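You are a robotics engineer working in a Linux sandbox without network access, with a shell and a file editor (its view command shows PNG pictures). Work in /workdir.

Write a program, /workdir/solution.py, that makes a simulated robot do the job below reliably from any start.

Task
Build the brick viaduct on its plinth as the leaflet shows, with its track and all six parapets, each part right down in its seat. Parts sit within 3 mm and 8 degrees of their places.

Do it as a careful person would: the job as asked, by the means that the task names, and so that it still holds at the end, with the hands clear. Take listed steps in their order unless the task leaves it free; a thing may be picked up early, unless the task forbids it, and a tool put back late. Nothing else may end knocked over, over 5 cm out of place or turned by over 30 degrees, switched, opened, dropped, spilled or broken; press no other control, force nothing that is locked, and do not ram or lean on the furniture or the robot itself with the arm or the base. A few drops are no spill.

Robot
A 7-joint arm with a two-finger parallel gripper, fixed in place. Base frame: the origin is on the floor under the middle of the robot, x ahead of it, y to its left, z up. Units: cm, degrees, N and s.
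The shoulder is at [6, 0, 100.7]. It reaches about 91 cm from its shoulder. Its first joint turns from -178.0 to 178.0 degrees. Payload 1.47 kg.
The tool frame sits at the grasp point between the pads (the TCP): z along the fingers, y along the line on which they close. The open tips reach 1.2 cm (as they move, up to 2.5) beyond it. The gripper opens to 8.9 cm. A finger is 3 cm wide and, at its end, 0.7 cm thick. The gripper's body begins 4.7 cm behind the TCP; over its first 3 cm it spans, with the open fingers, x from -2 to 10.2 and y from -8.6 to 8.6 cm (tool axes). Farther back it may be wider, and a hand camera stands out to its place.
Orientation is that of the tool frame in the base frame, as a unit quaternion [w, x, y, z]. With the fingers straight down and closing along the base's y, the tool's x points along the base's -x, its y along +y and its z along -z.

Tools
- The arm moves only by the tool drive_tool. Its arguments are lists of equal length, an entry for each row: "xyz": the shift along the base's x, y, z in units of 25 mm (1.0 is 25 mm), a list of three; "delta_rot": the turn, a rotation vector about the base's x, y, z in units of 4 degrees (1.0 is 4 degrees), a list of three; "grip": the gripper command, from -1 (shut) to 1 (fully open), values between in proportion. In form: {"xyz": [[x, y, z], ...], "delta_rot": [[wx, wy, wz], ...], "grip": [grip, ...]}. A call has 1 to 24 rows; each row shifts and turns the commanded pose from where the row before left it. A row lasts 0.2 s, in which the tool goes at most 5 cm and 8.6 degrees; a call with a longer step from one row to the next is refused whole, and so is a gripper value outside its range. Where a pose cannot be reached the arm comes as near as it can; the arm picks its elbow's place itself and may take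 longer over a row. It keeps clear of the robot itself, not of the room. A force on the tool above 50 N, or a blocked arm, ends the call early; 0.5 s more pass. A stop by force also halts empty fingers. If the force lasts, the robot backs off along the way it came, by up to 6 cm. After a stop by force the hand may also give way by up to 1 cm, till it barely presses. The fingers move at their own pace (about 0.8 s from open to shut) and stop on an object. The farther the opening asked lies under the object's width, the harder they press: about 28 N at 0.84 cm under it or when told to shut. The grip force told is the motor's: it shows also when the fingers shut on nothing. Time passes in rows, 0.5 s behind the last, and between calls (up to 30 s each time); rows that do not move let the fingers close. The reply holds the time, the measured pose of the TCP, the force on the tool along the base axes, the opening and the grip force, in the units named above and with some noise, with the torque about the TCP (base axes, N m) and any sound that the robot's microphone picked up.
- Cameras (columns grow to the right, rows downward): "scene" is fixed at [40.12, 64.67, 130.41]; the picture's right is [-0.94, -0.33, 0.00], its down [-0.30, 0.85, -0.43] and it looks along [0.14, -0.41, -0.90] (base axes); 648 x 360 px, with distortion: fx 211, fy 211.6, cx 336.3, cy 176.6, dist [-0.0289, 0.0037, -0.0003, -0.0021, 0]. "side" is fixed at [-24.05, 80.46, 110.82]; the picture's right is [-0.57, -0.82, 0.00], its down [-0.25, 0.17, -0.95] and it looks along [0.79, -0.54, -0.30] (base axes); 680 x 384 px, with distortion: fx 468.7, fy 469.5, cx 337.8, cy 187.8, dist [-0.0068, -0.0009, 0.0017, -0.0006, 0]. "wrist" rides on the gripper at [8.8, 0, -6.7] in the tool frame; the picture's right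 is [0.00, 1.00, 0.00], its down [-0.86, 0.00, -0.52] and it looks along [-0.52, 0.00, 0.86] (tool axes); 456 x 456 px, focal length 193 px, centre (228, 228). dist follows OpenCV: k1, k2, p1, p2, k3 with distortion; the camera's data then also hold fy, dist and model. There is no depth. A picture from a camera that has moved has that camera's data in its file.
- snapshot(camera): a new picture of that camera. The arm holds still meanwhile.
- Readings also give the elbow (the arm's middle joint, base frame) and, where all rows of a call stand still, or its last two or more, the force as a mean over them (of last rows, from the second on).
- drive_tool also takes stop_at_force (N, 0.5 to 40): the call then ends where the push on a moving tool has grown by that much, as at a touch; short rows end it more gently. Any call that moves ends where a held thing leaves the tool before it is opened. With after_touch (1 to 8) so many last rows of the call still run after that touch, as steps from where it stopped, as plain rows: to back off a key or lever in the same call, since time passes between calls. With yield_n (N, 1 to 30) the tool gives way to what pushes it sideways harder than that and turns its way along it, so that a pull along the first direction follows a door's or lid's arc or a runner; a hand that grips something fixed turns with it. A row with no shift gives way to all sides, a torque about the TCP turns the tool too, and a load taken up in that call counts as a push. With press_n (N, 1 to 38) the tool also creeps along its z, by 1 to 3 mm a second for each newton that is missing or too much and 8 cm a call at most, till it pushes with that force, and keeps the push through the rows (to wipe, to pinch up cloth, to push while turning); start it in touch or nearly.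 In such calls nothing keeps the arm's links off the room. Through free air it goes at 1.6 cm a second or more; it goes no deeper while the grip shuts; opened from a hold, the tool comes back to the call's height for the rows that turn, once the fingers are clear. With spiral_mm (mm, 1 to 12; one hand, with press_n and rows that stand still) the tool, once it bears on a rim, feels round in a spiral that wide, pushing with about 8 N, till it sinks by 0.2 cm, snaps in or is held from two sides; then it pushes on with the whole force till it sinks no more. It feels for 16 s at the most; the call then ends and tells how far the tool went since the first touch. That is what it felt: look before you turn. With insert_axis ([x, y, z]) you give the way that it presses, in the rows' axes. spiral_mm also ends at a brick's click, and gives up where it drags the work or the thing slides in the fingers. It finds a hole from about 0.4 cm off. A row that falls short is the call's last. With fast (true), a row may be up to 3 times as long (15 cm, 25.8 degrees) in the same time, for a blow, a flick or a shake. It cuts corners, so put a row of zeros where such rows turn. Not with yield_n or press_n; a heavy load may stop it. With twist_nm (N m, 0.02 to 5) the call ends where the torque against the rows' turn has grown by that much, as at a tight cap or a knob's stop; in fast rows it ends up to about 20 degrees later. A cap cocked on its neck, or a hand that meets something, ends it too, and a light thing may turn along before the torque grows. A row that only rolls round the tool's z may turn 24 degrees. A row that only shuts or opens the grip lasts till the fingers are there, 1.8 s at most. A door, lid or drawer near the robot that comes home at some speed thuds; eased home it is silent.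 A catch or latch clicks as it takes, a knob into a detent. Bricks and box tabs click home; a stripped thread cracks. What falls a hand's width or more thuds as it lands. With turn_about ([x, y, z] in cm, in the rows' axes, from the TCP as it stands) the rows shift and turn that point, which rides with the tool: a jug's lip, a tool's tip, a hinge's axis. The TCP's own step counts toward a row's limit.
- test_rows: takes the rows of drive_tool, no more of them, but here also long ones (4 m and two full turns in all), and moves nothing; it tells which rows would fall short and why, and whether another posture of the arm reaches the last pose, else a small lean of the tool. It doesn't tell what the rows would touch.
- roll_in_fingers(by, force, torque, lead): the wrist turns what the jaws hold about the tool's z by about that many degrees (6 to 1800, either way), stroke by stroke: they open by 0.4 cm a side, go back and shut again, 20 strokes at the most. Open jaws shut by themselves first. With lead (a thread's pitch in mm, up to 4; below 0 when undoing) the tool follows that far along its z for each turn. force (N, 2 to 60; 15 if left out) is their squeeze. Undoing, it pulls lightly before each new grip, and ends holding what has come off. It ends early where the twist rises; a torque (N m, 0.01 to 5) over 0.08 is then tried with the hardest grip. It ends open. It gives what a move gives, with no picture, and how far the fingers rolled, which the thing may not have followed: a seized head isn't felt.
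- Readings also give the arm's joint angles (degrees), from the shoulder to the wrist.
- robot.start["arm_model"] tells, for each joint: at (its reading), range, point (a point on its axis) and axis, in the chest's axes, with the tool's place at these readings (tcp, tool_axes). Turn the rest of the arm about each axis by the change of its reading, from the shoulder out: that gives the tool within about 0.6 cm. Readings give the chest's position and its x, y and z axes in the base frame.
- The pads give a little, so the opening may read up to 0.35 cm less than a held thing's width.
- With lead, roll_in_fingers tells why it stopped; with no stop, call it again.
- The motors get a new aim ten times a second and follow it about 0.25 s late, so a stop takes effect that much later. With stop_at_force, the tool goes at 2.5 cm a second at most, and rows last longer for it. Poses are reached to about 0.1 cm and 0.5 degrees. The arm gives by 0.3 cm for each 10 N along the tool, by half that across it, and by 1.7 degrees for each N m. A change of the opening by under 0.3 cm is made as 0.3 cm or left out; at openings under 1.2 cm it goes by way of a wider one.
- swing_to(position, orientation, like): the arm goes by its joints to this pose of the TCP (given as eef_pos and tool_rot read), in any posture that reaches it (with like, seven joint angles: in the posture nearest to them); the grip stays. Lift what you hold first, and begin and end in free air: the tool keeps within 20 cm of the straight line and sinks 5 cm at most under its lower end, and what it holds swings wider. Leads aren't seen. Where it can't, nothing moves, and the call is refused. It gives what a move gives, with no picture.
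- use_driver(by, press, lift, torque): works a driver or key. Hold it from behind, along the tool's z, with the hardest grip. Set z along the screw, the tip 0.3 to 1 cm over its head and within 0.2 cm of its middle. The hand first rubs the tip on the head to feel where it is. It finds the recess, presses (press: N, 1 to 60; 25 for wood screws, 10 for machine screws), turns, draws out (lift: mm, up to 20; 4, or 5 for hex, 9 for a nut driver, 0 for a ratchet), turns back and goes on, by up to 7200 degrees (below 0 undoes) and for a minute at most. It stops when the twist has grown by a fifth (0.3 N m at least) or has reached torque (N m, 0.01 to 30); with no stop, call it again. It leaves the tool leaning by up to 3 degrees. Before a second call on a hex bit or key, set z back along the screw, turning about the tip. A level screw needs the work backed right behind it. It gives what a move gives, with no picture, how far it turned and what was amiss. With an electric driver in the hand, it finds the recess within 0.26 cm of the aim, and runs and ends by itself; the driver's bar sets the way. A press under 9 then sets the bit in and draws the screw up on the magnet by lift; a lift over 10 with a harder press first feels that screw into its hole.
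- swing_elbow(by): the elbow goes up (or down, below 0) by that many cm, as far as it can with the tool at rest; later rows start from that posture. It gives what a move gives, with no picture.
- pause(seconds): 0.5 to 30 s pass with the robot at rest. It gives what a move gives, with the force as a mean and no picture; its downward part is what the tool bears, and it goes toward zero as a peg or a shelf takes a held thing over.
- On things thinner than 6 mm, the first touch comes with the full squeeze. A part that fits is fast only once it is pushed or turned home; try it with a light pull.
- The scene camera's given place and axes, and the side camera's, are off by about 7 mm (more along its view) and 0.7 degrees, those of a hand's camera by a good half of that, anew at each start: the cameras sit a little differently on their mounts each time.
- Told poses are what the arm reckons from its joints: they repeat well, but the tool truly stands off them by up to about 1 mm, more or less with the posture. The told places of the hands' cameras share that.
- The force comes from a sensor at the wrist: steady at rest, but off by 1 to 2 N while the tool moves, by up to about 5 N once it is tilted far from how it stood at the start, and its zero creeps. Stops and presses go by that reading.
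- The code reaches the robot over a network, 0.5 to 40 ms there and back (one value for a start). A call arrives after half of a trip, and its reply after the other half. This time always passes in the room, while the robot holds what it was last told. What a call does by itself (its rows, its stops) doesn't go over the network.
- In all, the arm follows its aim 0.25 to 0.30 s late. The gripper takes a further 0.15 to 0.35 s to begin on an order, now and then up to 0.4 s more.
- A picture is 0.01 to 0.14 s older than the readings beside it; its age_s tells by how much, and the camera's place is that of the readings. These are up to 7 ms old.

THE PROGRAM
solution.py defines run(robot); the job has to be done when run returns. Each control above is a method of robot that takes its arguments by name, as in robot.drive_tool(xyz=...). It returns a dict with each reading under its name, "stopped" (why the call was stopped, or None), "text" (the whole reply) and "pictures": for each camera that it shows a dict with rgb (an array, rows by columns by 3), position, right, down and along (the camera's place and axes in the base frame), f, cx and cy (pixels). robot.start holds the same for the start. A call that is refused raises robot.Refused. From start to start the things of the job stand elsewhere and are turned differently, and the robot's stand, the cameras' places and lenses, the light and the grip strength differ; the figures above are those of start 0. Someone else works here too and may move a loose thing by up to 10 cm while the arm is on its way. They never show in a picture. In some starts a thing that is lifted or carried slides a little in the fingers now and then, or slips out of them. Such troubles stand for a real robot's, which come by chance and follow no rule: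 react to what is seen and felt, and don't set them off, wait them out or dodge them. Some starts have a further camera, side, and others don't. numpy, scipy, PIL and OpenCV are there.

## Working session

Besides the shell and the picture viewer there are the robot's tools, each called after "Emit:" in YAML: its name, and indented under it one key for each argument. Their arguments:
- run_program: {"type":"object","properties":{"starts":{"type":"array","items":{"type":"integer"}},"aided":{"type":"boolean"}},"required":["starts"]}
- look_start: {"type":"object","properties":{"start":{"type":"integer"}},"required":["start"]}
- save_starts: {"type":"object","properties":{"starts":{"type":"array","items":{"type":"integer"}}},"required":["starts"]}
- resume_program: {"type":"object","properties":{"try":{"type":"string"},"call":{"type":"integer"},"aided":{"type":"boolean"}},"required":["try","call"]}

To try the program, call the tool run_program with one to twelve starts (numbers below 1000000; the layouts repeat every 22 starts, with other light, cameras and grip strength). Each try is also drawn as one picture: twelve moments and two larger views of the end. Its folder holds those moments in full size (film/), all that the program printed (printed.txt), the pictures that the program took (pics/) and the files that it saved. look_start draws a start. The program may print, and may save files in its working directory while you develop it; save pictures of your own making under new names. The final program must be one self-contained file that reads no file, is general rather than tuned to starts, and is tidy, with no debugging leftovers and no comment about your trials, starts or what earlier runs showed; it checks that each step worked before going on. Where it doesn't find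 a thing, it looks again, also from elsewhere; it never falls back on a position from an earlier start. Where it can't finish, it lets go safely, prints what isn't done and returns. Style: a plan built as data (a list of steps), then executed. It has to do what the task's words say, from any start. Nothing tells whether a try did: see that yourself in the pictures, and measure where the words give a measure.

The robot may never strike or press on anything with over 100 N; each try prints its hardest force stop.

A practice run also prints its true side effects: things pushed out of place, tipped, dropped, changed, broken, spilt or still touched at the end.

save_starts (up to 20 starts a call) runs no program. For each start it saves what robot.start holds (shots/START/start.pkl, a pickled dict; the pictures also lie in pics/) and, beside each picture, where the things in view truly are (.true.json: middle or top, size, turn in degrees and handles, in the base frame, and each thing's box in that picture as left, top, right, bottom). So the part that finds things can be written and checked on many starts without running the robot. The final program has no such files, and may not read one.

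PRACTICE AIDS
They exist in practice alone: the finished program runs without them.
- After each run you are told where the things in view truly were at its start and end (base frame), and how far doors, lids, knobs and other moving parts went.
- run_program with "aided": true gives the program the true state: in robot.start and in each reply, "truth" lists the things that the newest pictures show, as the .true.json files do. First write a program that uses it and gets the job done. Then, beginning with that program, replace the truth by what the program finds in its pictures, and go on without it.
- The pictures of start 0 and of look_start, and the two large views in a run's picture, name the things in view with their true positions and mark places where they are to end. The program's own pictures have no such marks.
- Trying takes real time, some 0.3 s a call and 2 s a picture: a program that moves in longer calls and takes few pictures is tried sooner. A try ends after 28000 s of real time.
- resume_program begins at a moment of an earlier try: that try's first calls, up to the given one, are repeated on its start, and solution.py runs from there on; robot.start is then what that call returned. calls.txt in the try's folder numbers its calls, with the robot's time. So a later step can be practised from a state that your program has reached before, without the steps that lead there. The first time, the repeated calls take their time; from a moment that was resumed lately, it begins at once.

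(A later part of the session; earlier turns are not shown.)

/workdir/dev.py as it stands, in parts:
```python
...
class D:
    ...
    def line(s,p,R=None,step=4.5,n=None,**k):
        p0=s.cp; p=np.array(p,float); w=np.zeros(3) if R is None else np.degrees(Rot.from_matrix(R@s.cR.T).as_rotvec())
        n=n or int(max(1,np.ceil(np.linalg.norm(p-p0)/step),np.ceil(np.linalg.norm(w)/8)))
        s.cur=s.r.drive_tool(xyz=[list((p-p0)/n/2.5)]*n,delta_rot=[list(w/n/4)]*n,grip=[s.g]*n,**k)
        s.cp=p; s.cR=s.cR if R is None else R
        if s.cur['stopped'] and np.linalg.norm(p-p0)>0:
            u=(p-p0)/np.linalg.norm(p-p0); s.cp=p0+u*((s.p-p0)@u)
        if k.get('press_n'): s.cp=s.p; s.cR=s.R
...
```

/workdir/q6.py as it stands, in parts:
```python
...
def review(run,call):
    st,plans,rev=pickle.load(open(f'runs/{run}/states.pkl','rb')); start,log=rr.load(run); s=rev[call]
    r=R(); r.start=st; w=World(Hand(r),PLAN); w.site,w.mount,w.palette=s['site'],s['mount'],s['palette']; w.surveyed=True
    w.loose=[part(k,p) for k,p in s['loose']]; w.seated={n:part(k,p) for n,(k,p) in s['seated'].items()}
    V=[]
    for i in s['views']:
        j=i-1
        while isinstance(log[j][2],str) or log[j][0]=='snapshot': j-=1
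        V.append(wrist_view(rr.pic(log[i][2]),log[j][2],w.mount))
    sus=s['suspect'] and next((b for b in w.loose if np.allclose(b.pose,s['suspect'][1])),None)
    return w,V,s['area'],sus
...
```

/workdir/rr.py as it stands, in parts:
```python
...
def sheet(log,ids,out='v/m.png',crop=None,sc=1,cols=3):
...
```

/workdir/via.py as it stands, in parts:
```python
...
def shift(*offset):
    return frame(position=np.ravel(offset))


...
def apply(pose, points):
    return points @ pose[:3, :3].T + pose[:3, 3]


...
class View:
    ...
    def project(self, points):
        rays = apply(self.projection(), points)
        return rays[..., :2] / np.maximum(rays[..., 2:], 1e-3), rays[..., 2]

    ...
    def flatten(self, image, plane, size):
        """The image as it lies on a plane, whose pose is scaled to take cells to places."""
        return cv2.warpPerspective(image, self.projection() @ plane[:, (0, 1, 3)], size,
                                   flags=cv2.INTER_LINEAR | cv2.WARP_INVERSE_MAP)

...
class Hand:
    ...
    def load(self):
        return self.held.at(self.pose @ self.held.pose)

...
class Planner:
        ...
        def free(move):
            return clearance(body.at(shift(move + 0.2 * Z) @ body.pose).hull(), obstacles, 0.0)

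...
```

```bash
cd /workdir; cat src/d_view.py src/c_hand.py; sed -n 1,124p src/a_geom.py
```

```text
# ------------------------------------------------------------------------------------ pictures

def read_map(image, pixels):
    pixels = pixels.astype(np.float32)
    return cv2.remap(image, pixels[..., 0], pixels[..., 1], cv2.INTER_CUBIC, borderMode=cv2.BORDER_REPLICATE)


class View:
    """A picture with its camera, and the maps that the searches read."""

    def __init__(self, picture, camera, tool=None, opening=OPEN):
        rgb = np.ascontiguousarray(picture["rgb"])
        self.camera, self.tool = camera, tool
        self.lens = np.array([(picture["f"], 0, picture["cx"] - 0.5),
                              (0, picture.get("fy", picture["f"]), picture["cy"] - 0.5), (0, 0, 1)])
        if picture.get("dist") is not None:
            rgb = cv2.undistort(rgb, self.lens, np.asarray(picture["dist"], float))
        self.height, self.width = rgb.shape[:2]
        smooth = cv2.GaussianBlur(rgb.astype(np.float32), (0, 0), 0.6)
        self.tone = np.sqrt(smooth + 8)
        logs = np.log(cv2.GaussianBlur(smooth, (0, 0), 0.5) + 2)
        self.chroma = (logs[..., 0] - logs[..., 1]) + 1j * (logs[..., 1] - logs[..., 2])
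        self.trust = np.clip((smooth[..., 1] - 12) / 30, 0, 1)
        slope = (cv2.Sobel(self.tone, -1, 1, 0) + 1j * cv2.Sobel(self.tone, -1, 0, 1)) / 8
        grain = (slope ** 2).sum(2) / ((np.abs(slope) ** 2).sum(2) + 0.3 ** 2)
        self.grain = cv2.GaussianBlur(grain.real, (0, 0), 0.8) + 1j * cv2.GaussianBlur(grain.imag, (0, 0), 0.8)
        self.free = np.zeros(rgb.shape[:2], np.uint8)
        self.free[4:-4, 4:-4] = 1
        if tool is not None:
            self._mask_hand(opening)

    def _mask_hand(self, opening):
        boxes = finger_boxes(opening)
        boxes[:, 0, 2] = np.maximum(boxes[:, 0, 2], -6)
        for corners in box_corners(boxes):
            self.fill(self.free, apply(self.tool, corners), 0)
        self.free[int(self.lens[1, 2] + 0.7 * self.lens[1, 1]):] = 0
        self.free = cv2.erode(self.free, np.ones((5, 5)))

    @property
    def eye(self):
        return self.camera[:3, 3]

    def projection(self):
        return self.lens @ invert(self.camera)[:3]

    def project(self, points):
        rays = apply(self.projection(), points)
        return rays[..., :2] / np.maximum(rays[..., 2:], 1e-3), rays[..., 2]

    def pixels_under(self, poses, points):
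        """Rows and columns of the points at each of the poses; what is out of view lands on the rim."""
        matrices = (self.projection() @ poses).astype(np.float32)
        rays = matrices[:, :, :3] @ points.T.astype(np.float32) + matrices[:, :, 3:]
        pixels = rays[:, :2] / np.maximum(rays[:, 2:], 1e-3) + 0.5
        return pixels[:, 1].clip(0, self.height - 1).astype(int), pixels[:, 0].clip(0, self.width - 1).astype(int)

    def at(self, image, points):
        return image[self.pixels_under(np.eye(4)[None], points)][0]

    def shows(self, points):
        return self.at(self.free, points) > 0

    def fill(self, image, corners, value):
        pixels, depth = self.project(corners)
        if depth.min() > 1:
            cv2.fillConvexPoly(image, cv2.convexHull(np.int32(pixels * 8 + 0.5)), int(value), cv2.LINE_8, 3)

    def flatten(self, image, plane, size):
        """The image as it lies on a plane, whose pose is scaled to take cells to places."""
        return cv2.warpPerspective(image, self.projection() @ plane[:, (0, 1, 3)], size,
                                   flags=cv2.INTER_LINEAR | cv2.WARP_INVERSE_MAP)

    def unhidden(self, body, points, others):
        """Which points, given in the body's frame, show in the picture."""
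        world = apply(body.pose, points)
        seen = self.shows(world)
        for other in [body] + self.in_front(body, others):
            back = invert(other.pose)
            seen[seen] = ~hidden(other.shape.boxes, apply(back, world[seen]), apply(back, self.eye))
        return seen

    def in_front(self, body, others):
        """The others that may hide some of the body."""
        middle, reach = body.middle, np.linalg.norm(body.shape.size) / 2
        line, near = self.eye - middle, []
        for other in others:
            offset = other.middle - middle
            off_line = offset - line * np.clip(offset @ line / (line @ line), 0, 1)
            if np.linalg.norm(off_line) < reach + np.linalg.norm(other.shape.size) / 2:
                near.append(other)
        return near

    def edges_of(self, body, others=(), outline=False):
        """The body's edge points that show, and the normal to each edge in the picture."""
        points, along, out = body.shape.edges.transpose(1, 0, 2)
        seen = self.unhidden(body, points + 0.02 * out, others)
        if outline:
            to_eye = unit(apply(invert(body.pose), self.eye) - points)
            seen &= np.abs((out * to_eye).sum(1)) < np.abs((np.cross(out, along) * to_eye).sum(1))
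        points, along = points[seen], along[seen]
        run = self.project(apply(body.pose, points + 0.01 * along))[0] - self.project(apply(body.pose, points))[0]
        return points, unit(run)[:, ::-1] * (-1, 1), np.linalg.norm(run, axis=1) * 100

    def find_edges(self, image, pixels, normals, radius):
        """How far along each normal the nearest clear step in the image lies, and how clear it is."""
        steps = np.arange(-radius - 1, radius + 1.01, 0.5)
        lines = pixels[:, None] + steps[:, None] * normals[:, None]
        sideways = normals[:, None, ::-1] * (-1.5, 1.5)
        profile = sum(read_map(image, lines + side * sideways) for side in (-1, 0, 1)) / 3
        profile = profile.reshape(*lines.shape[:2], -1)
        slope, steps = np.linalg.norm(profile[:, 2:] - profile[:, :-2], axis=2), steps[1:-1]
        before, here, after = slope[:, :-2], slope[:, 1:-1], slope[:, 2:]
        merit = ((here >= after) & (here > before)) * np.minimum(here, 0.8) * np.exp(-1.4 * (steps[1:-1] / radius) ** 2)
        pick = np.arange(len(pixels)), merit.argmax(1)
        before, here, after = before[pick], here[pick], after[pick]
        offset = steps[pick[1] + 1] + 0.25 * (before - after) / np.minimum(before - 2 * here + after, -1e-6)
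        found = merit[pick] > 0
        return np.where(found, offset, 0), found * np.clip((here - 0.1) / 0.4, 0, 1)


def fixed_view(picture):
    return View(picture, frame(np.column_stack([picture[axis] for axis in ("right", "down", "along")]),
                               picture["position"]))


def edge_equations(view, body, others, radius, image=None):
    """Weighted normal equations' rows for a small motion of the body, in the base frame."""
    points, normals, _ = view.edges_of(body, others, outline=image is not None)
    if not len(points):
        return np.zeros((0, 3)), np.zeros((0, 3)), np.zeros(0), np.zeros(0)
    world = apply(body.pose, points)
    pixels, depth = view.project(world)
    offset, clear = view.find_edges(view.tone if image is None else image, pixels, normals, radius)
    rows = view.projection()[:, :3]
    pull = (normals @ rows[:2] - (normals * pixels).sum(1)[:, None] * rows[2]) / depth[:, None]
    return world, pull, offset, clear


def twist(step):
    return shift(step[:3]) @ spin(np.degrees(step[3:]))


FREE = (1, 1, 1, 15, 15, 15)
LEVEL = (1, 1, 0.005, 0.05, 0.05, 15)


def fit_edges(body, views, others=(), slack=FREE, axes=np.eye(3), radii=(3, 2, 2, 1.5, 1.5)):
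    """Draws the body's edges onto those in the pictures.

    slack tells how far (cm and degrees, along and about the axes) it is expected to be off.
    Returns the body and the share of its visible edges that the pictures bear out.
    """
    basis = np.kron(np.eye(2), axes)
    prior = basis @ np.diag(1 / np.r_[slack[:3], np.radians(slack[3:])] ** 2) @ basis.T
    moved, support = np.zeros(6), 0.0
    for radius in radii:
        world, pull, offset, clear = map(np.concatenate, zip(*(edge_equations(v, body, others, radius) for v in views)))
        if len(world) < 8:
            return body, 0.0
        rows = np.hstack([pull, np.cross(world - body.middle, pull)])
        step = np.zeros(6)
        for _ in range(3):
            weight = clear / (1 + ((offset - rows @ step) * 3 / radius) ** 2)
            step = np.linalg.solve((rows.T * weight) @ rows + prior, rows.T @ (weight * offset) - prior @ moved)
        moved += step
        body = body.at(about(body.middle, twist(step)) @ body.pose)
        support = np.mean(np.minimum(2 * clear, 1) * np.exp(-((offset - rows @ step) / 0.9) ** 2))
    return body, support


def green_of(view):
    lean = view.chroma.imag - view.chroma.real
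    return np.clip((lean - 0.25) / 0.25, 0, 1) * (view.chroma.real < 0.14) * view.free


def spot_plinth(views, middle, span, heights, cell):
    """The best match of a green slab flanked by blue: its site frame and the match, 0 to 1."""
    size = int(2 * span / cell)
    across = np.arange(-int(22 / cell), int(22 / cell) + 1) * cell
    colours = [np.dstack([green_of(v), (v.chroma.real + v.chroma.imag < 0.03) * v.free, v.free])
               .astype(np.float32) for v in views]
    best = (-1, None)
    for height in heights:
        plane = shift(middle[0] - span, middle[1] - span, height) @ np.diag([cell, cell, 1, 1])
        total = sum(view.flatten(image, plane, (size, size)) for view, image in zip(views, colours))
        green, blue = (total[..., i] / np.maximum(total[..., 2], 1) for i in (0, 1))
        for yaw in np.radians(np.arange(0, 180, 3)):
            u = np.abs(across * np.cos(yaw) + across[:, None] * np.sin(yaw))
            v = np.abs(across[:, None] * np.cos(yaw) - across * np.sin(yaw))
            slab, flanks = (u < 17.8) & (v < 5), (u < 18) & (v > 6.5) & (v < 10)
            border = (u < 20.5) & (v < 8) & ~slab
            match = (cv2.filter2D(green, -1, slab / slab.sum() - border / border.sum(), borderType=0)
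                     + 0.5 * cv2.filter2D(blue, -1, flanks / flanks.sum(), borderType=0)) / 1.3
            _, score, _, (column, row) = cv2.minMaxLoc(match)
            if score > best[0]:
                best = (score, shift(apply(plane, np.array([column, row, -2.2]))) @ spin(Z, np.degrees(yaw)))
    score, site = best
    return (site if site[:2, 1] @ site[:2, 3] > 0 else site @ spin(Z, 180)), score


def calibrate(site, views, height=None):
    """Fits the plinth and the camera's seat on the hand together, and corrects the views."""
    if height is not None:
        site = shift(0, 0, height - site[2, 3]) @ site
    lawns = [cv2.GaussianBlur(3 * green_of(view).astype(np.float32), (0, 0), 1) for view in views]
    prior = np.diag(1 / np.array([3, 3, 3 if height is None else 1e-4, 1e-5, 1e-5, 0.1] + [0.5] * 3 + [0.01] * 3) ** 2)
    moved = np.zeros(12)
    for radius in (14, 10, 7, 5, 4, 3, 2, 2, 1.5, 1.5):
        parts = []
        for view, lawn in zip(views, lawns):
            rough = radius > 3
            world, pull, offset, clear = edge_equations(
                view, Body(LAWN if rough else PLINTH, site), (), radius, lawn if rough else None)
            turn = view.camera[:3, :3]
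            parts.append((np.hstack([pull, np.cross(world - site[:3, 3], pull),
                                     -pull @ turn, -np.cross(world - view.eye, pull) @ turn]), offset, clear))
        rows, offset, clear = map(np.concatenate, zip(*parts))
        step = np.zeros(12)
        for _ in range(4):
            weight = clear / (1 + ((offset - rows @ step) * 3 / radius) ** 2)
            step = np.linalg.solve((rows.T * weight) @ rows + prior, rows.T @ (weight * offset) - prior @ moved)
        moved += step
        site = about(site[:3, 3], twist(step[:6])) @ site
        for view in views:
            view.camera = view.camera @ twist(step[6:])
    support = np.mean(np.minimum(2 * clear, 1) * np.exp(-((offset - rows @ step) / 0.9) ** 2))
    return site, invert(views[0].tool) @ views[0].camera, support


def pose_of(reading):
    w, x, y, z = reading["tool_rot"]
    return frame(Rotation.from_quat([x, y, z, w]).as_matrix(), reading["eef_pos"])


def wrist_view(picture, reading, mount):
    """The picture's own axes give the tool's turn more finely than the reading does."""
    axes = np.column_stack([picture[axis] for axis in ("right", "down", "along")])
    tool = frame(Rotation.from_matrix(axes @ CAMERA_MOUNT[:3, :3].T).as_matrix(), reading["eef_pos"])
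    return View(picture, tool @ mount, tool, reading["width"])


# ------------------------------------------------------------------------------------ the hand

OPEN = 8.89
CAMERA_MOUNT = frame(np.array([(0, 1, 0), (-0.8557, 0, -0.5174), (-0.5174, 0, 0.8557)]).T, (8.66, 0, -6.76))


def tip_reach(opening):
    """How far the finger tips stand beyond the TCP; the linkage swings them out as they shut."""
    return np.sqrt(5.5 ** 2 - (opening / 2 - 0.9) ** 2) - 3.0


def finger_boxes(opening, shut=None):
    """The fingers and their links, or the room they sweep between two openings."""
    shut = opening if shut is None else shut
    inner, outer, tip, root = shut / 2, opening / 2, tip_reach(shut), tip_reach(opening)
    blocks = (pair(1.5, (inner, outer + 0.78), (root - 1.0, tip))
              + pair(1.5, (inner, outer + 1.15), (root - 3.0, tip - 1.0))
              + pair(1.6, (inner, outer + 2.6), (root - 4.4, root - 3.0))
              + pair(1.8, (0, outer + 4.2), (-8.0, root - 4.4)))
    return np.array([box for box, _ in blocks])


PALM_BOXES = np.array([box for box, _ in
                       block(2.6, 5.3, (-7.7, -4.7)) + block(3.9, 5.4, (-15, -7.7))
                       + block((0, 10.4), 1.6, (-11.5, -4.7)) + block((-5.2, 0), 2.2, (-12.7, -8.1))
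                       + block(4.8, 6.5, (-30, -15))])


@functools.cache
def hand_boxes(opening, shut=None):
    return np.concatenate([finger_boxes(opening, shut), PALM_BOXES])


"""Builds the brick viaduct: finds each part, turns it upright if need be, seats it, checks it.

Lengths are in cm. A pose is a 4x4 matrix in the base frame. The "site" is the frame of the kit's
board: its origin lies on the board under the plinth's middle, x runs along the viaduct, y away
from the robot and z up. A part's frame has its origin in the middle of its foot.
"""
import contextlib
import functools
import itertools
from collections import Counter, namedtuple

import cv2
import numpy as np
from scipy.spatial.transform import Rotation

cv2.setNumThreads(1)
RANDOM = np.random.default_rng(0)

# ------------------------------------------------------------------------------------ geometry

X, Y, Z = np.eye(3)
CORNERS = np.array(list(itertools.product((0, 1), repeat=3)))


def frame(rotation=np.eye(3), position=(0, 0, 0)):
    pose = np.eye(4)
    pose[:3, :3], pose[:3, 3] = rotation, position
    return pose


def shift(*offset):
    return frame(position=np.ravel(offset))


def spin(axis, degrees=1.0):
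    return frame(cv2.Rodrigues(np.radians(np.asarray(axis, float) * degrees))[0])


def invert(pose):
    return frame(pose[:3, :3].T, -pose[:3, 3] @ pose[:3, :3])


def apply(pose, points):
    return points @ pose[:3, :3].T + pose[:3, 3]


def about(point, motion):
    """The motion, carried out about a point instead of the origin."""
    return shift(point) @ motion @ shift(-np.asarray(point))


def unit(vector):
    return vector / (np.linalg.norm(vector, axis=-1, keepdims=True) + 1e-12)


def turn_between(start, end):
    """The rotation vector, in degrees, that takes one pose's orientation to the other's."""
    return np.degrees(Rotation.from_matrix(end[:3, :3] @ start[:3, :3].T).as_rotvec())


def tilt_of(direction):
    return np.degrees(np.arccos(np.clip(direction[2], -1, 1)))


def aligning(source, target):
    """The least turn that takes one direction to another."""
    axis = np.cross(source, target)
    return spin(unit(axis), np.degrees(np.arctan2(np.linalg.norm(axis), source @ target)))


def box_corners(boxes):
    return boxes[..., :1, :] + CORNERS * (boxes[..., 1:, :] - boxes[..., :1, :])


def within(boxes, points):
    return ((points[:, None] > boxes[:, 0]) & (points[:, None] < boxes[:, 1])).all(2)


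def hidden(boxes, points, eye):
    """Which of the points the boxes hide from the eye."""
    ray = eye - points
    ray[np.abs(ray) < 1e-9] = 1e-9
    enter, leave = 0.0, 1.0
    for axis in range(3):
        low, high = ((boxes[:, side, axis, None] - points[:, axis]) / ray[:, axis] for side in (0, 1))
        enter = np.maximum(enter, np.minimum(low, high))
        leave = np.minimum(leave, np.maximum(low, high))
    return (leave > enter).any(0)


def solids(boxes, poses):
    """Boxes put at poses, as rows of middle, half sizes and the three axes."""
    poses = np.reshape(poses, (-1, 4, 4))
    rows = np.empty((len(poses), len(boxes), 5, 3))
    rows[:, :, 0] = np.einsum("pij,bj->pbi", poses[:, :3, :3], boxes.mean(1)) + poses[:, None, :3, 3]
    rows[:, :, 1] = (boxes[:, 1] - boxes[:, 0]) / 2
    rows[:, :, 2:] = poses[:, None, :3, :3].transpose(0, 1, 3, 2)
    return rows.reshape(-1, 5, 3)


def clearance(these, those, enough=3.0):
    """The least gap between two sets of solids, by separating axes; below zero they overlap."""
    def bounds(rows, margin):
        extent = np.einsum("na,nai->in", rows[:, 1], np.abs(rows[:, 2:])) + margin
        return np.ascontiguousarray([rows[:, 0].T - extent, rows[:, 0].T + extent])

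    def gap_along(axes):
        gap = np.abs(axes @ (a[:, 0] - b[:, 0])[..., None])
        for rows in (a, b):
            gap -= np.abs(axes @ rows[:, 2:].transpose(0, 2, 1)) @ rows[:, 1, :, None]
        return gap[..., 0]

    (low, high), (other_low, other_high) = bounds(these, enough)[..., None], bounds(those, 0)[:, :, None]
    i, j = np.nonzero(((low < other_high) & (high > other_low)).all(0))
    a, b = these[i], those[j]
    gaps = gap_along(np.concatenate([a[:, 2:], b[:, 2:]], 1)).max(1)
    a, b, gaps = (rows[gaps < enough] for rows in (a, b, gaps))
    if not len(gaps):
        return enough
    crossed = np.cross(a[:, 2:, None], b[:, None, 2:]).reshape(-1, 9, 3)
    skew = np.where(np.linalg.norm(crossed, axis=2) > 1e-3, gap_along(unit(crossed)), -np.inf)
    return min(enough, np.maximum(gaps, skew.max(1)).min())
```

```bash
cd /workdir; cat > q10.py <<'E'
from q6 import *
import glob,os
rows=[]
for run in ['024_start110','024_start119','024_start111','024_start123','021_start26','021_start24','021_start42','018_start12','018_start19','018_start3','018_start15']:
    st,plans,rev=pickle.load(open(f'runs/{run}/states.pkl','rb'))
    w,V,a,s=review(run,min(rev))
    cell=0.08; size=(int(64/cell),int(16/cell))
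    plane=w.site@shift(-32,24,-1.2)@np.diag([cell,-cell,1,1])
    best=np.zeros(size[::-1]); img=np.zeros((*size[::-1],3),np.float32)
    yy,xx=np.mgrid[:size[1],:size[0]]; P=apply(plane,np.dstack([xx,yy,0*xx]).astype(float))
    for v in V:
        f=v.flatten(v.free.astype(np.float32),plane,size)*(v.project(P)[1]>0)/np.linalg.norm(P-v.eye,axis=2)
        im=v.flatten(v.tone**2-8,plane,size); m=f>best; img[m]=im[m]; best[m]=f[m]
    img=np.ascontiguousarray(img.clip(0,255).astype(np.uint8)[...,::-1])
    for y in (11.5,14.5,17.5): cv2.line(img,(0,int((24-y)/cell)),(size[0],int((24-y)/cell)),(0,0,255),1)
    for x in (-22,0,23): cv2.line(img,(int((x+32)/cell),0),(int((x+32)/cell),size[1]),(0,0,255),1)
    cv2.putText(img,run,(5,18),0,0.6,(0,255,255),2); rows.append(img)
rows.append(0*rows[0])
cv2.imwrite('v/m.png',np.vstack([np.hstack(rows[i:i+2]) for i in range(0,len(rows),2)]))
E
python q10.py
```

```text
(no output)
```

View /workdir/v/m.png

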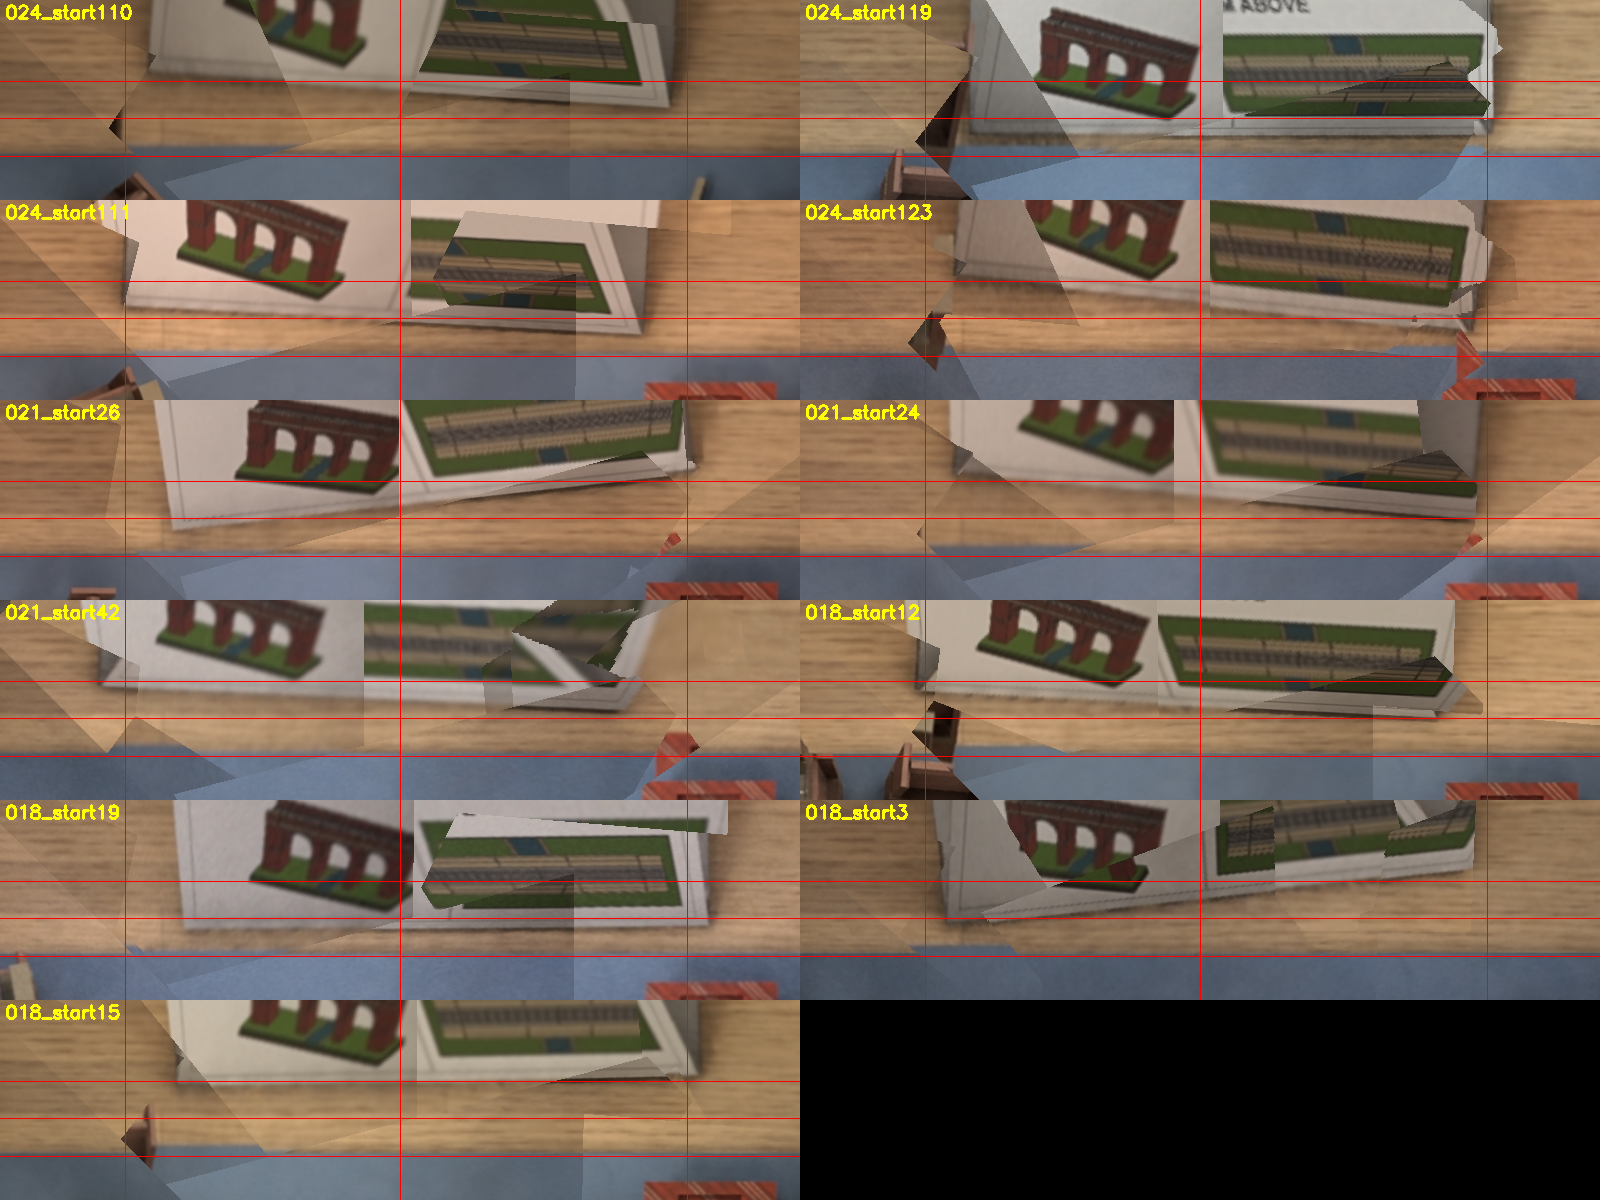

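```bash
cd /workdir; python -c "
import rr
s,l=rr.load('024_start119'); ids=[i for i in range(1,200) if l[i][0]=='snapshot']; print(ids); rr.sheet(l,[ids[3],ids[5],ids[7],173,183,191],sc=1.1)"
```

```text
[2, 4, 6, 16, 18, 20, 22, 24, 26, 28, 30, 32, 34, 36, 38, 42, 51, 56, 62, 72, 81, 87, 97, 106, 112, 122, 131, 135, 141, 151, 159, 165, 175, 184, 191]
```

View /workdir/v/m.png

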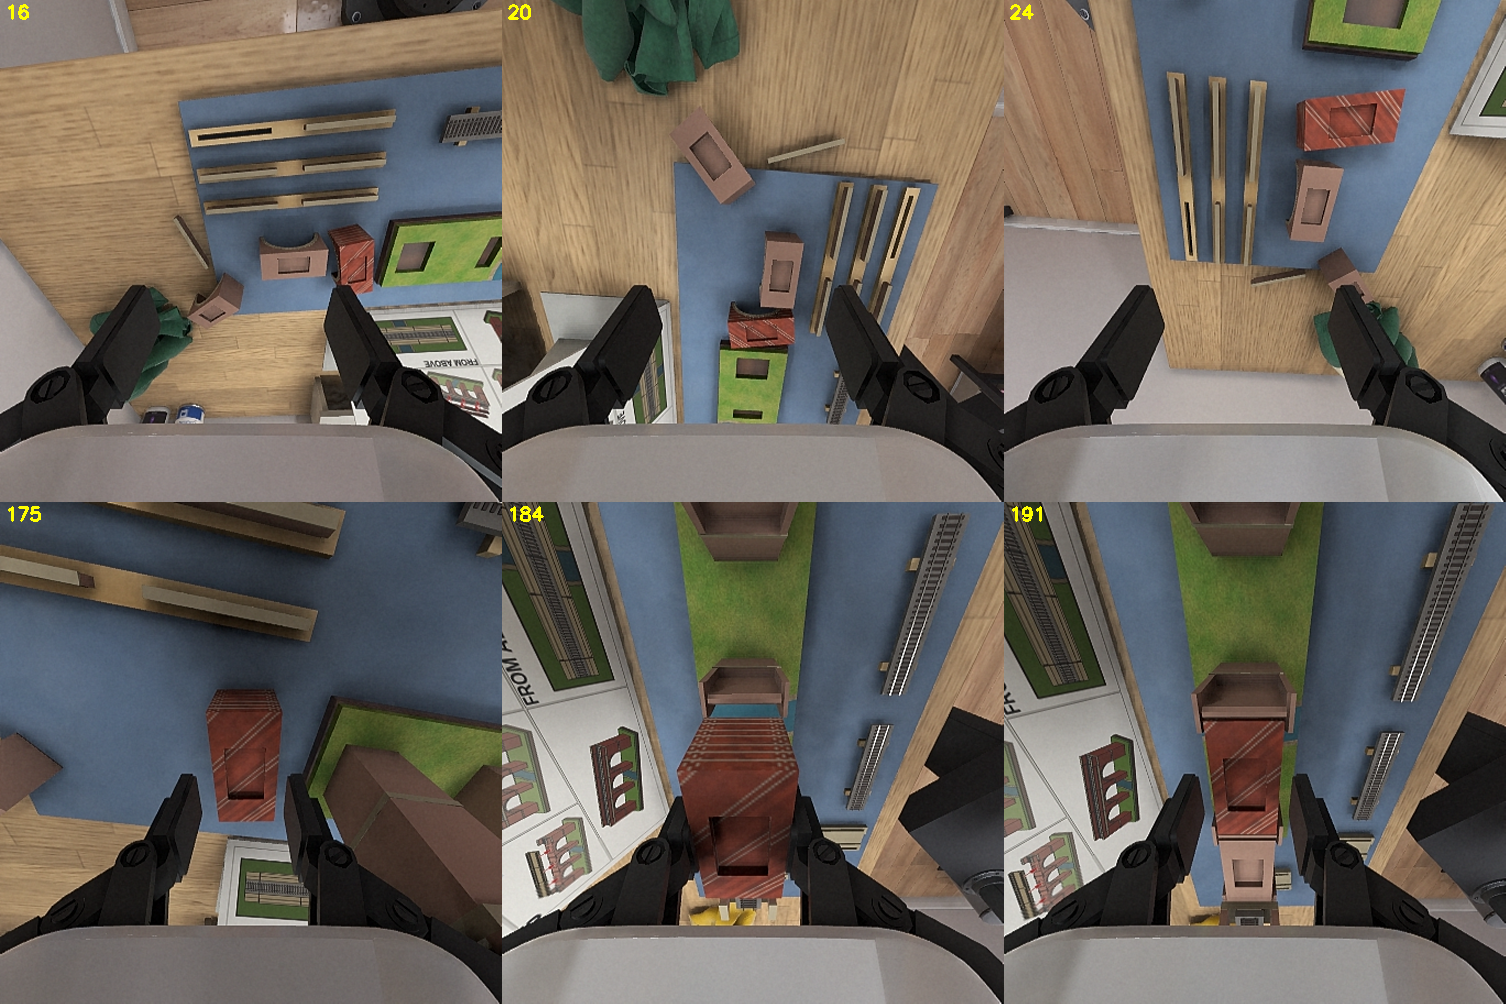

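```bash
cd /workdir; cat t12.py; cat exp2.py; cat ed.py mk.sh; cat exp1.py | head -60
```

```text
"""planner on random landed poses: t12.py kinds n seed"""
from t11 import *
import via
UPS=[np.eye(4),spin(X,180),spin(X,90),spin(X,-90),spin(Y,90),spin(Y,-90)]; UN=['up','over','side','side','end','end']
HOME={'abutment':(-32,0),'pier':(-32,0),'arch':(32,0),'deck':(-30,-13),'track':(0,-14),'parapet':(31,-13)}
PF={'abutment':[0,0,2,3,4,5,4,5,1],'pier':[0,4,5,4,5,2,3,1],'arch':[0,1,2,3,2,3,4,5],'deck':[0,1,0,1,1,2],'track':[0,1,1,1,2],'parapet':[2,3,2,3,2,3,1]}
def base(s):
    f=f'm/w{s}.pkl'
    if not os.path.exists(f):
        w=world(s); st=dict(w.hand.robot.start); st.pop('pictures',None); pickle.dump((st,w.site,[(b.kind,b.pose) for b in w.loose]),open(f,'wb'))
    st,site,L=pickle.load(open(f,'rb')); r=R(); r.start=st; w=World(Hand(r),PLAN); w.site=site; w.surveyed=True; w.loose=[part(k,p) for k,p in L]; return w
def scene(kind,seed):
    g=np.random.default_rng(seed); s=int(g.choice([1,2,3,4,12,13,18,19,20])); w=base(s)
    idx=int(g.choice([i for i,p in enumerate(PLAN) if p.kind==kind]))
    for p in PLAN[:idx+1]:
        c=[b for b in w.loose if b.kind==p.kind]
        if c: w.loose.remove(max(c,key=lambda b:b.pose[2,2]))
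        if p is not PLAN[idx]: w.seated[p.name]=part(p.kind,w.site@p.place)
    G=Ground(w.site,w.fixed()); f=int(g.choice(PF[kind]))
    for _ in range(3000):
        a=g.random()**2; xy=(1-a)*np.array(HOME[kind])+a*PLAN[idx].place[:2,3]+g.normal(size=2)*(8,6)
        if not(abs(xy[0])<50 and -23<xy[1]<13): continue
        b=part(kind,w.site@shift(*xy,0)@spin(Z,g.uniform(0,360))@UPS[f]@shift(-SHAPES[kind].middle)); b=levelled(b,w.site[2,3]+G.height_at(*xy))
        if clearance(b.at(shift(0,0,.03)@b.pose).solids(),w.obstacles())>0: break
    w.loose.append(b); return s,w,PLAN[idx],b,UN[f]
def where(w,b): return '(%.0f,%.0f,%.1f)'%(*apply(invert(w.site),b.middle)[:2],b.bottom-w.site[2,3])+'xyz'[np.abs(b.pose[2,:3]).argmax()]+'+-'[int(up_axis(b).sum()<0)]
def act(w,t):
    b=t.body; w.loose.remove(b)
    if isinstance(t,Drag):
        n=b.at(shift(t.move)@b.pose); x=apply(invert(w.site),n.middle); n=levelled(n,w.site[2,3]+Ground(w.site,w.fixed()).height_at(*x[:2])); txt=' drag t%d'%tilt_of(-t.tool[:3,2])
    else:
        txt=' [%.1f t%d>%d%s]'%(t.cost,tilt_of(-(b.pose@t.grasp.pose)[:3,2]),tilt_of(-(t.goal@t.grasp.pose)[:3,2]),'' if t.grasp.square else ' skew'); n=levelled(b.at(t.goal),w.site[2,3])
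    w.loose.append(n); return n,txt+where(w,n)
def play(w,step,b,n=7):
    P=Planner(w); seat=w.site@step.place; txt=where(w,b)
    for _ in range(n):
        t=P.choose(b,seat,FITS[step.kind].proud)
        if t is None: return False,txt+' FAIL'
        if isinstance(t,Transfer) and t.seats: w.loose.remove(b); w.seated[step.name]=b.at(seat); return True,txt+' seat%.0f'%t.cost
        if t.body is b: b,s=act(w,t); txt+=s
        else: txt+=' {%s%s%s}'%(t.body.kind[:3],where(w,t.body),act(w,t)[1])
    return False,txt+' LOOP'
if __name__=='__main__':
    for kind in sys.argv[1].split(','):
        seeds=range(*map(int,sys.argv[2].split('-'))) if '-' in sys.argv[2] else map(int,sys.argv[2].split(','))
        n=ok=0; T=time.time()
        for seed in seeds:
            s,w,step,b,f=scene(kind,seed); t0=time.time(); good,txt=play(w,step,b); n+=1; ok+=good
            if not good or len(sys.argv)>3 or txt.count('(')>3: print(kind,seed,'L%d'%s,txt,'%.0fs'%(time.time()-t0),flush=True)
        print('==',kind,ok,'/',n,'%.0fs'%(time.time()-T),flush=True)
"""drag practice and turned-over tracks"""
import numpy as np
def main(via,rec):
    b=via.Builder(rec); w=b.world; h=b.hand; P=b.planner; b.explore()
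    step=via.PLAN[-1]; o=max((o for o in w.loose if o.kind=='arch'),key=lambda o:P.reach(o.middle)); t=P.to_board(o); t and b.carefully(lambda:b.carry_out(t,step),0)
    for k in range(3):
        o=max((o for o in w.loose if o.kind=='parapet' and o.pose[2,2]<0.9),key=lambda o:P.reach(o.middle),default=None)
        if o is None: break
        o=w.inspect(o)
        if not o: rec.note('lost'); continue
        d=P.to_drag(o); via.DEBUG('plan',step,o,d)
        if not d: break
        b.carefully(lambda:b.carry_out(d,step),0)
    step=via.PLAN[10]
    def cur(): return min((o for o in w.loose if o.kind=='track'),key=lambda o:o.bottom)
    def note(o): rec.note('track up',(via.invert(w.site)@o.pose).round(2)[2,:3].tolist())
    def move(o):
        t=P.to_board(o); via.DEBUG('plan',step,o,t); b.carry_out(t,step); note(cur())
    real=via.turns_to_upright; via.turns_to_upright=lambda k,x,y,z: real(k,x,y,-z)
    for k in range(3):
        if cur().pose[2,2]>-0.9 and k<2: b.carefully(lambda:move(cur()),0)
    via.turns_to_upright=real; rec.note('OVER')
    for turn in (40,130,200): w.inspect(cur(),turn); note(cur())
    for k in range(3):
        if cur().pose[2,2]<0.9: b.carefully(lambda:move(cur()),0)
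    for turn in (40,): w.inspect(cur(),turn); note(cur())
def sub(f,a,b):
    f='/workdir/src/'+f; s=open(f).read(); assert s.count(a)==1,(f,a,s.count(a)); open(f,'w').write(s.replace(a,b))
def between(f,a,b,new):
    """replace from the start of a up to the start of b"""
    f='/workdir/src/'+f; s=open(f).read(); assert s.count(a)==1,(f,a,s.count(a)); i=s.index(a); j=s.index(b,i+1) if b else len(s); open(f,'w').write(s[:i]+new+s[j:])
cat /workdir/src/[a-z]_*.py > /workdir/via.py
"""drop practice: pick parts, let them fall, then bring them to where they could be seated"""
import numpy as np
def main(via,rec,kinds,height=(6,14),limit=1100):
    b=via.Builder(rec); w=b.world; h=b.hand; P=b.planner; w.explore(); g=np.random.default_rng(int(abs(rec.start['eef_pos'][0]*100+rec.start['eef_pos'][1]*7)))
    class Done(Exception): pass
    def right(step,body):
        for attempt in range(7):
            def act():
                c=[o for o in w.loose if o.kind==step.kind and not (o.pose[2,2]>0.99 and P.to_seat(o,w.site@step.place,0.25*(o.kind=='track')))]
                if not c:
                    if step.kind in w.missing(): raise via.Setback('no %s in sight'%step.kind)
                    raise Done()
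                o=c[0]
                if o not in w.fresh and not (o:=w.inspect(o,50*attempt)): return
                t=P.to_board(o); via.DEBUG('plan',step,o,t); b.shift_part(o,t)
            try: b.carefully(act,attempt)
            except Done: rec.note('RIGHTED',step.kind,attempt); return True
        rec.note('NOT RIGHTED',step.kind); return False
    for kind in kinds:
        step=[s for s in via.PLAN if s.kind==kind][0]
        if any(o.kind==kind and o.pose[2,2]<0.99 for o in w.loose): right(step,None); continue
        if rec.t>limit: break
        def drop():
            o=P.easiest(kind,w.site@step.place,0); t=P.to_seat(o,w.site@step.place,0)
            b.take(t); up=g.uniform(*height); h.nudge(0,0,up)
            if g.random()<0.7:
                d=(w.site@via.shift(0,-3,0))[:3,3]-h.aim[:3,3]; d[2]=0; h.nudge(via.unit(d)*g.uniform(2,10))
            h.drive(h.aim@via.spin(via.X,g.uniform(-30,30))@via.spin(via.Y,g.uniform(-15,15)))
            lost=h.load; h.grip(h.order+4); rec.note('DROP',kind,round(up)); raise via.Setback('dropped',lost)
        b.carefully(drop,0); right(step,None)
```

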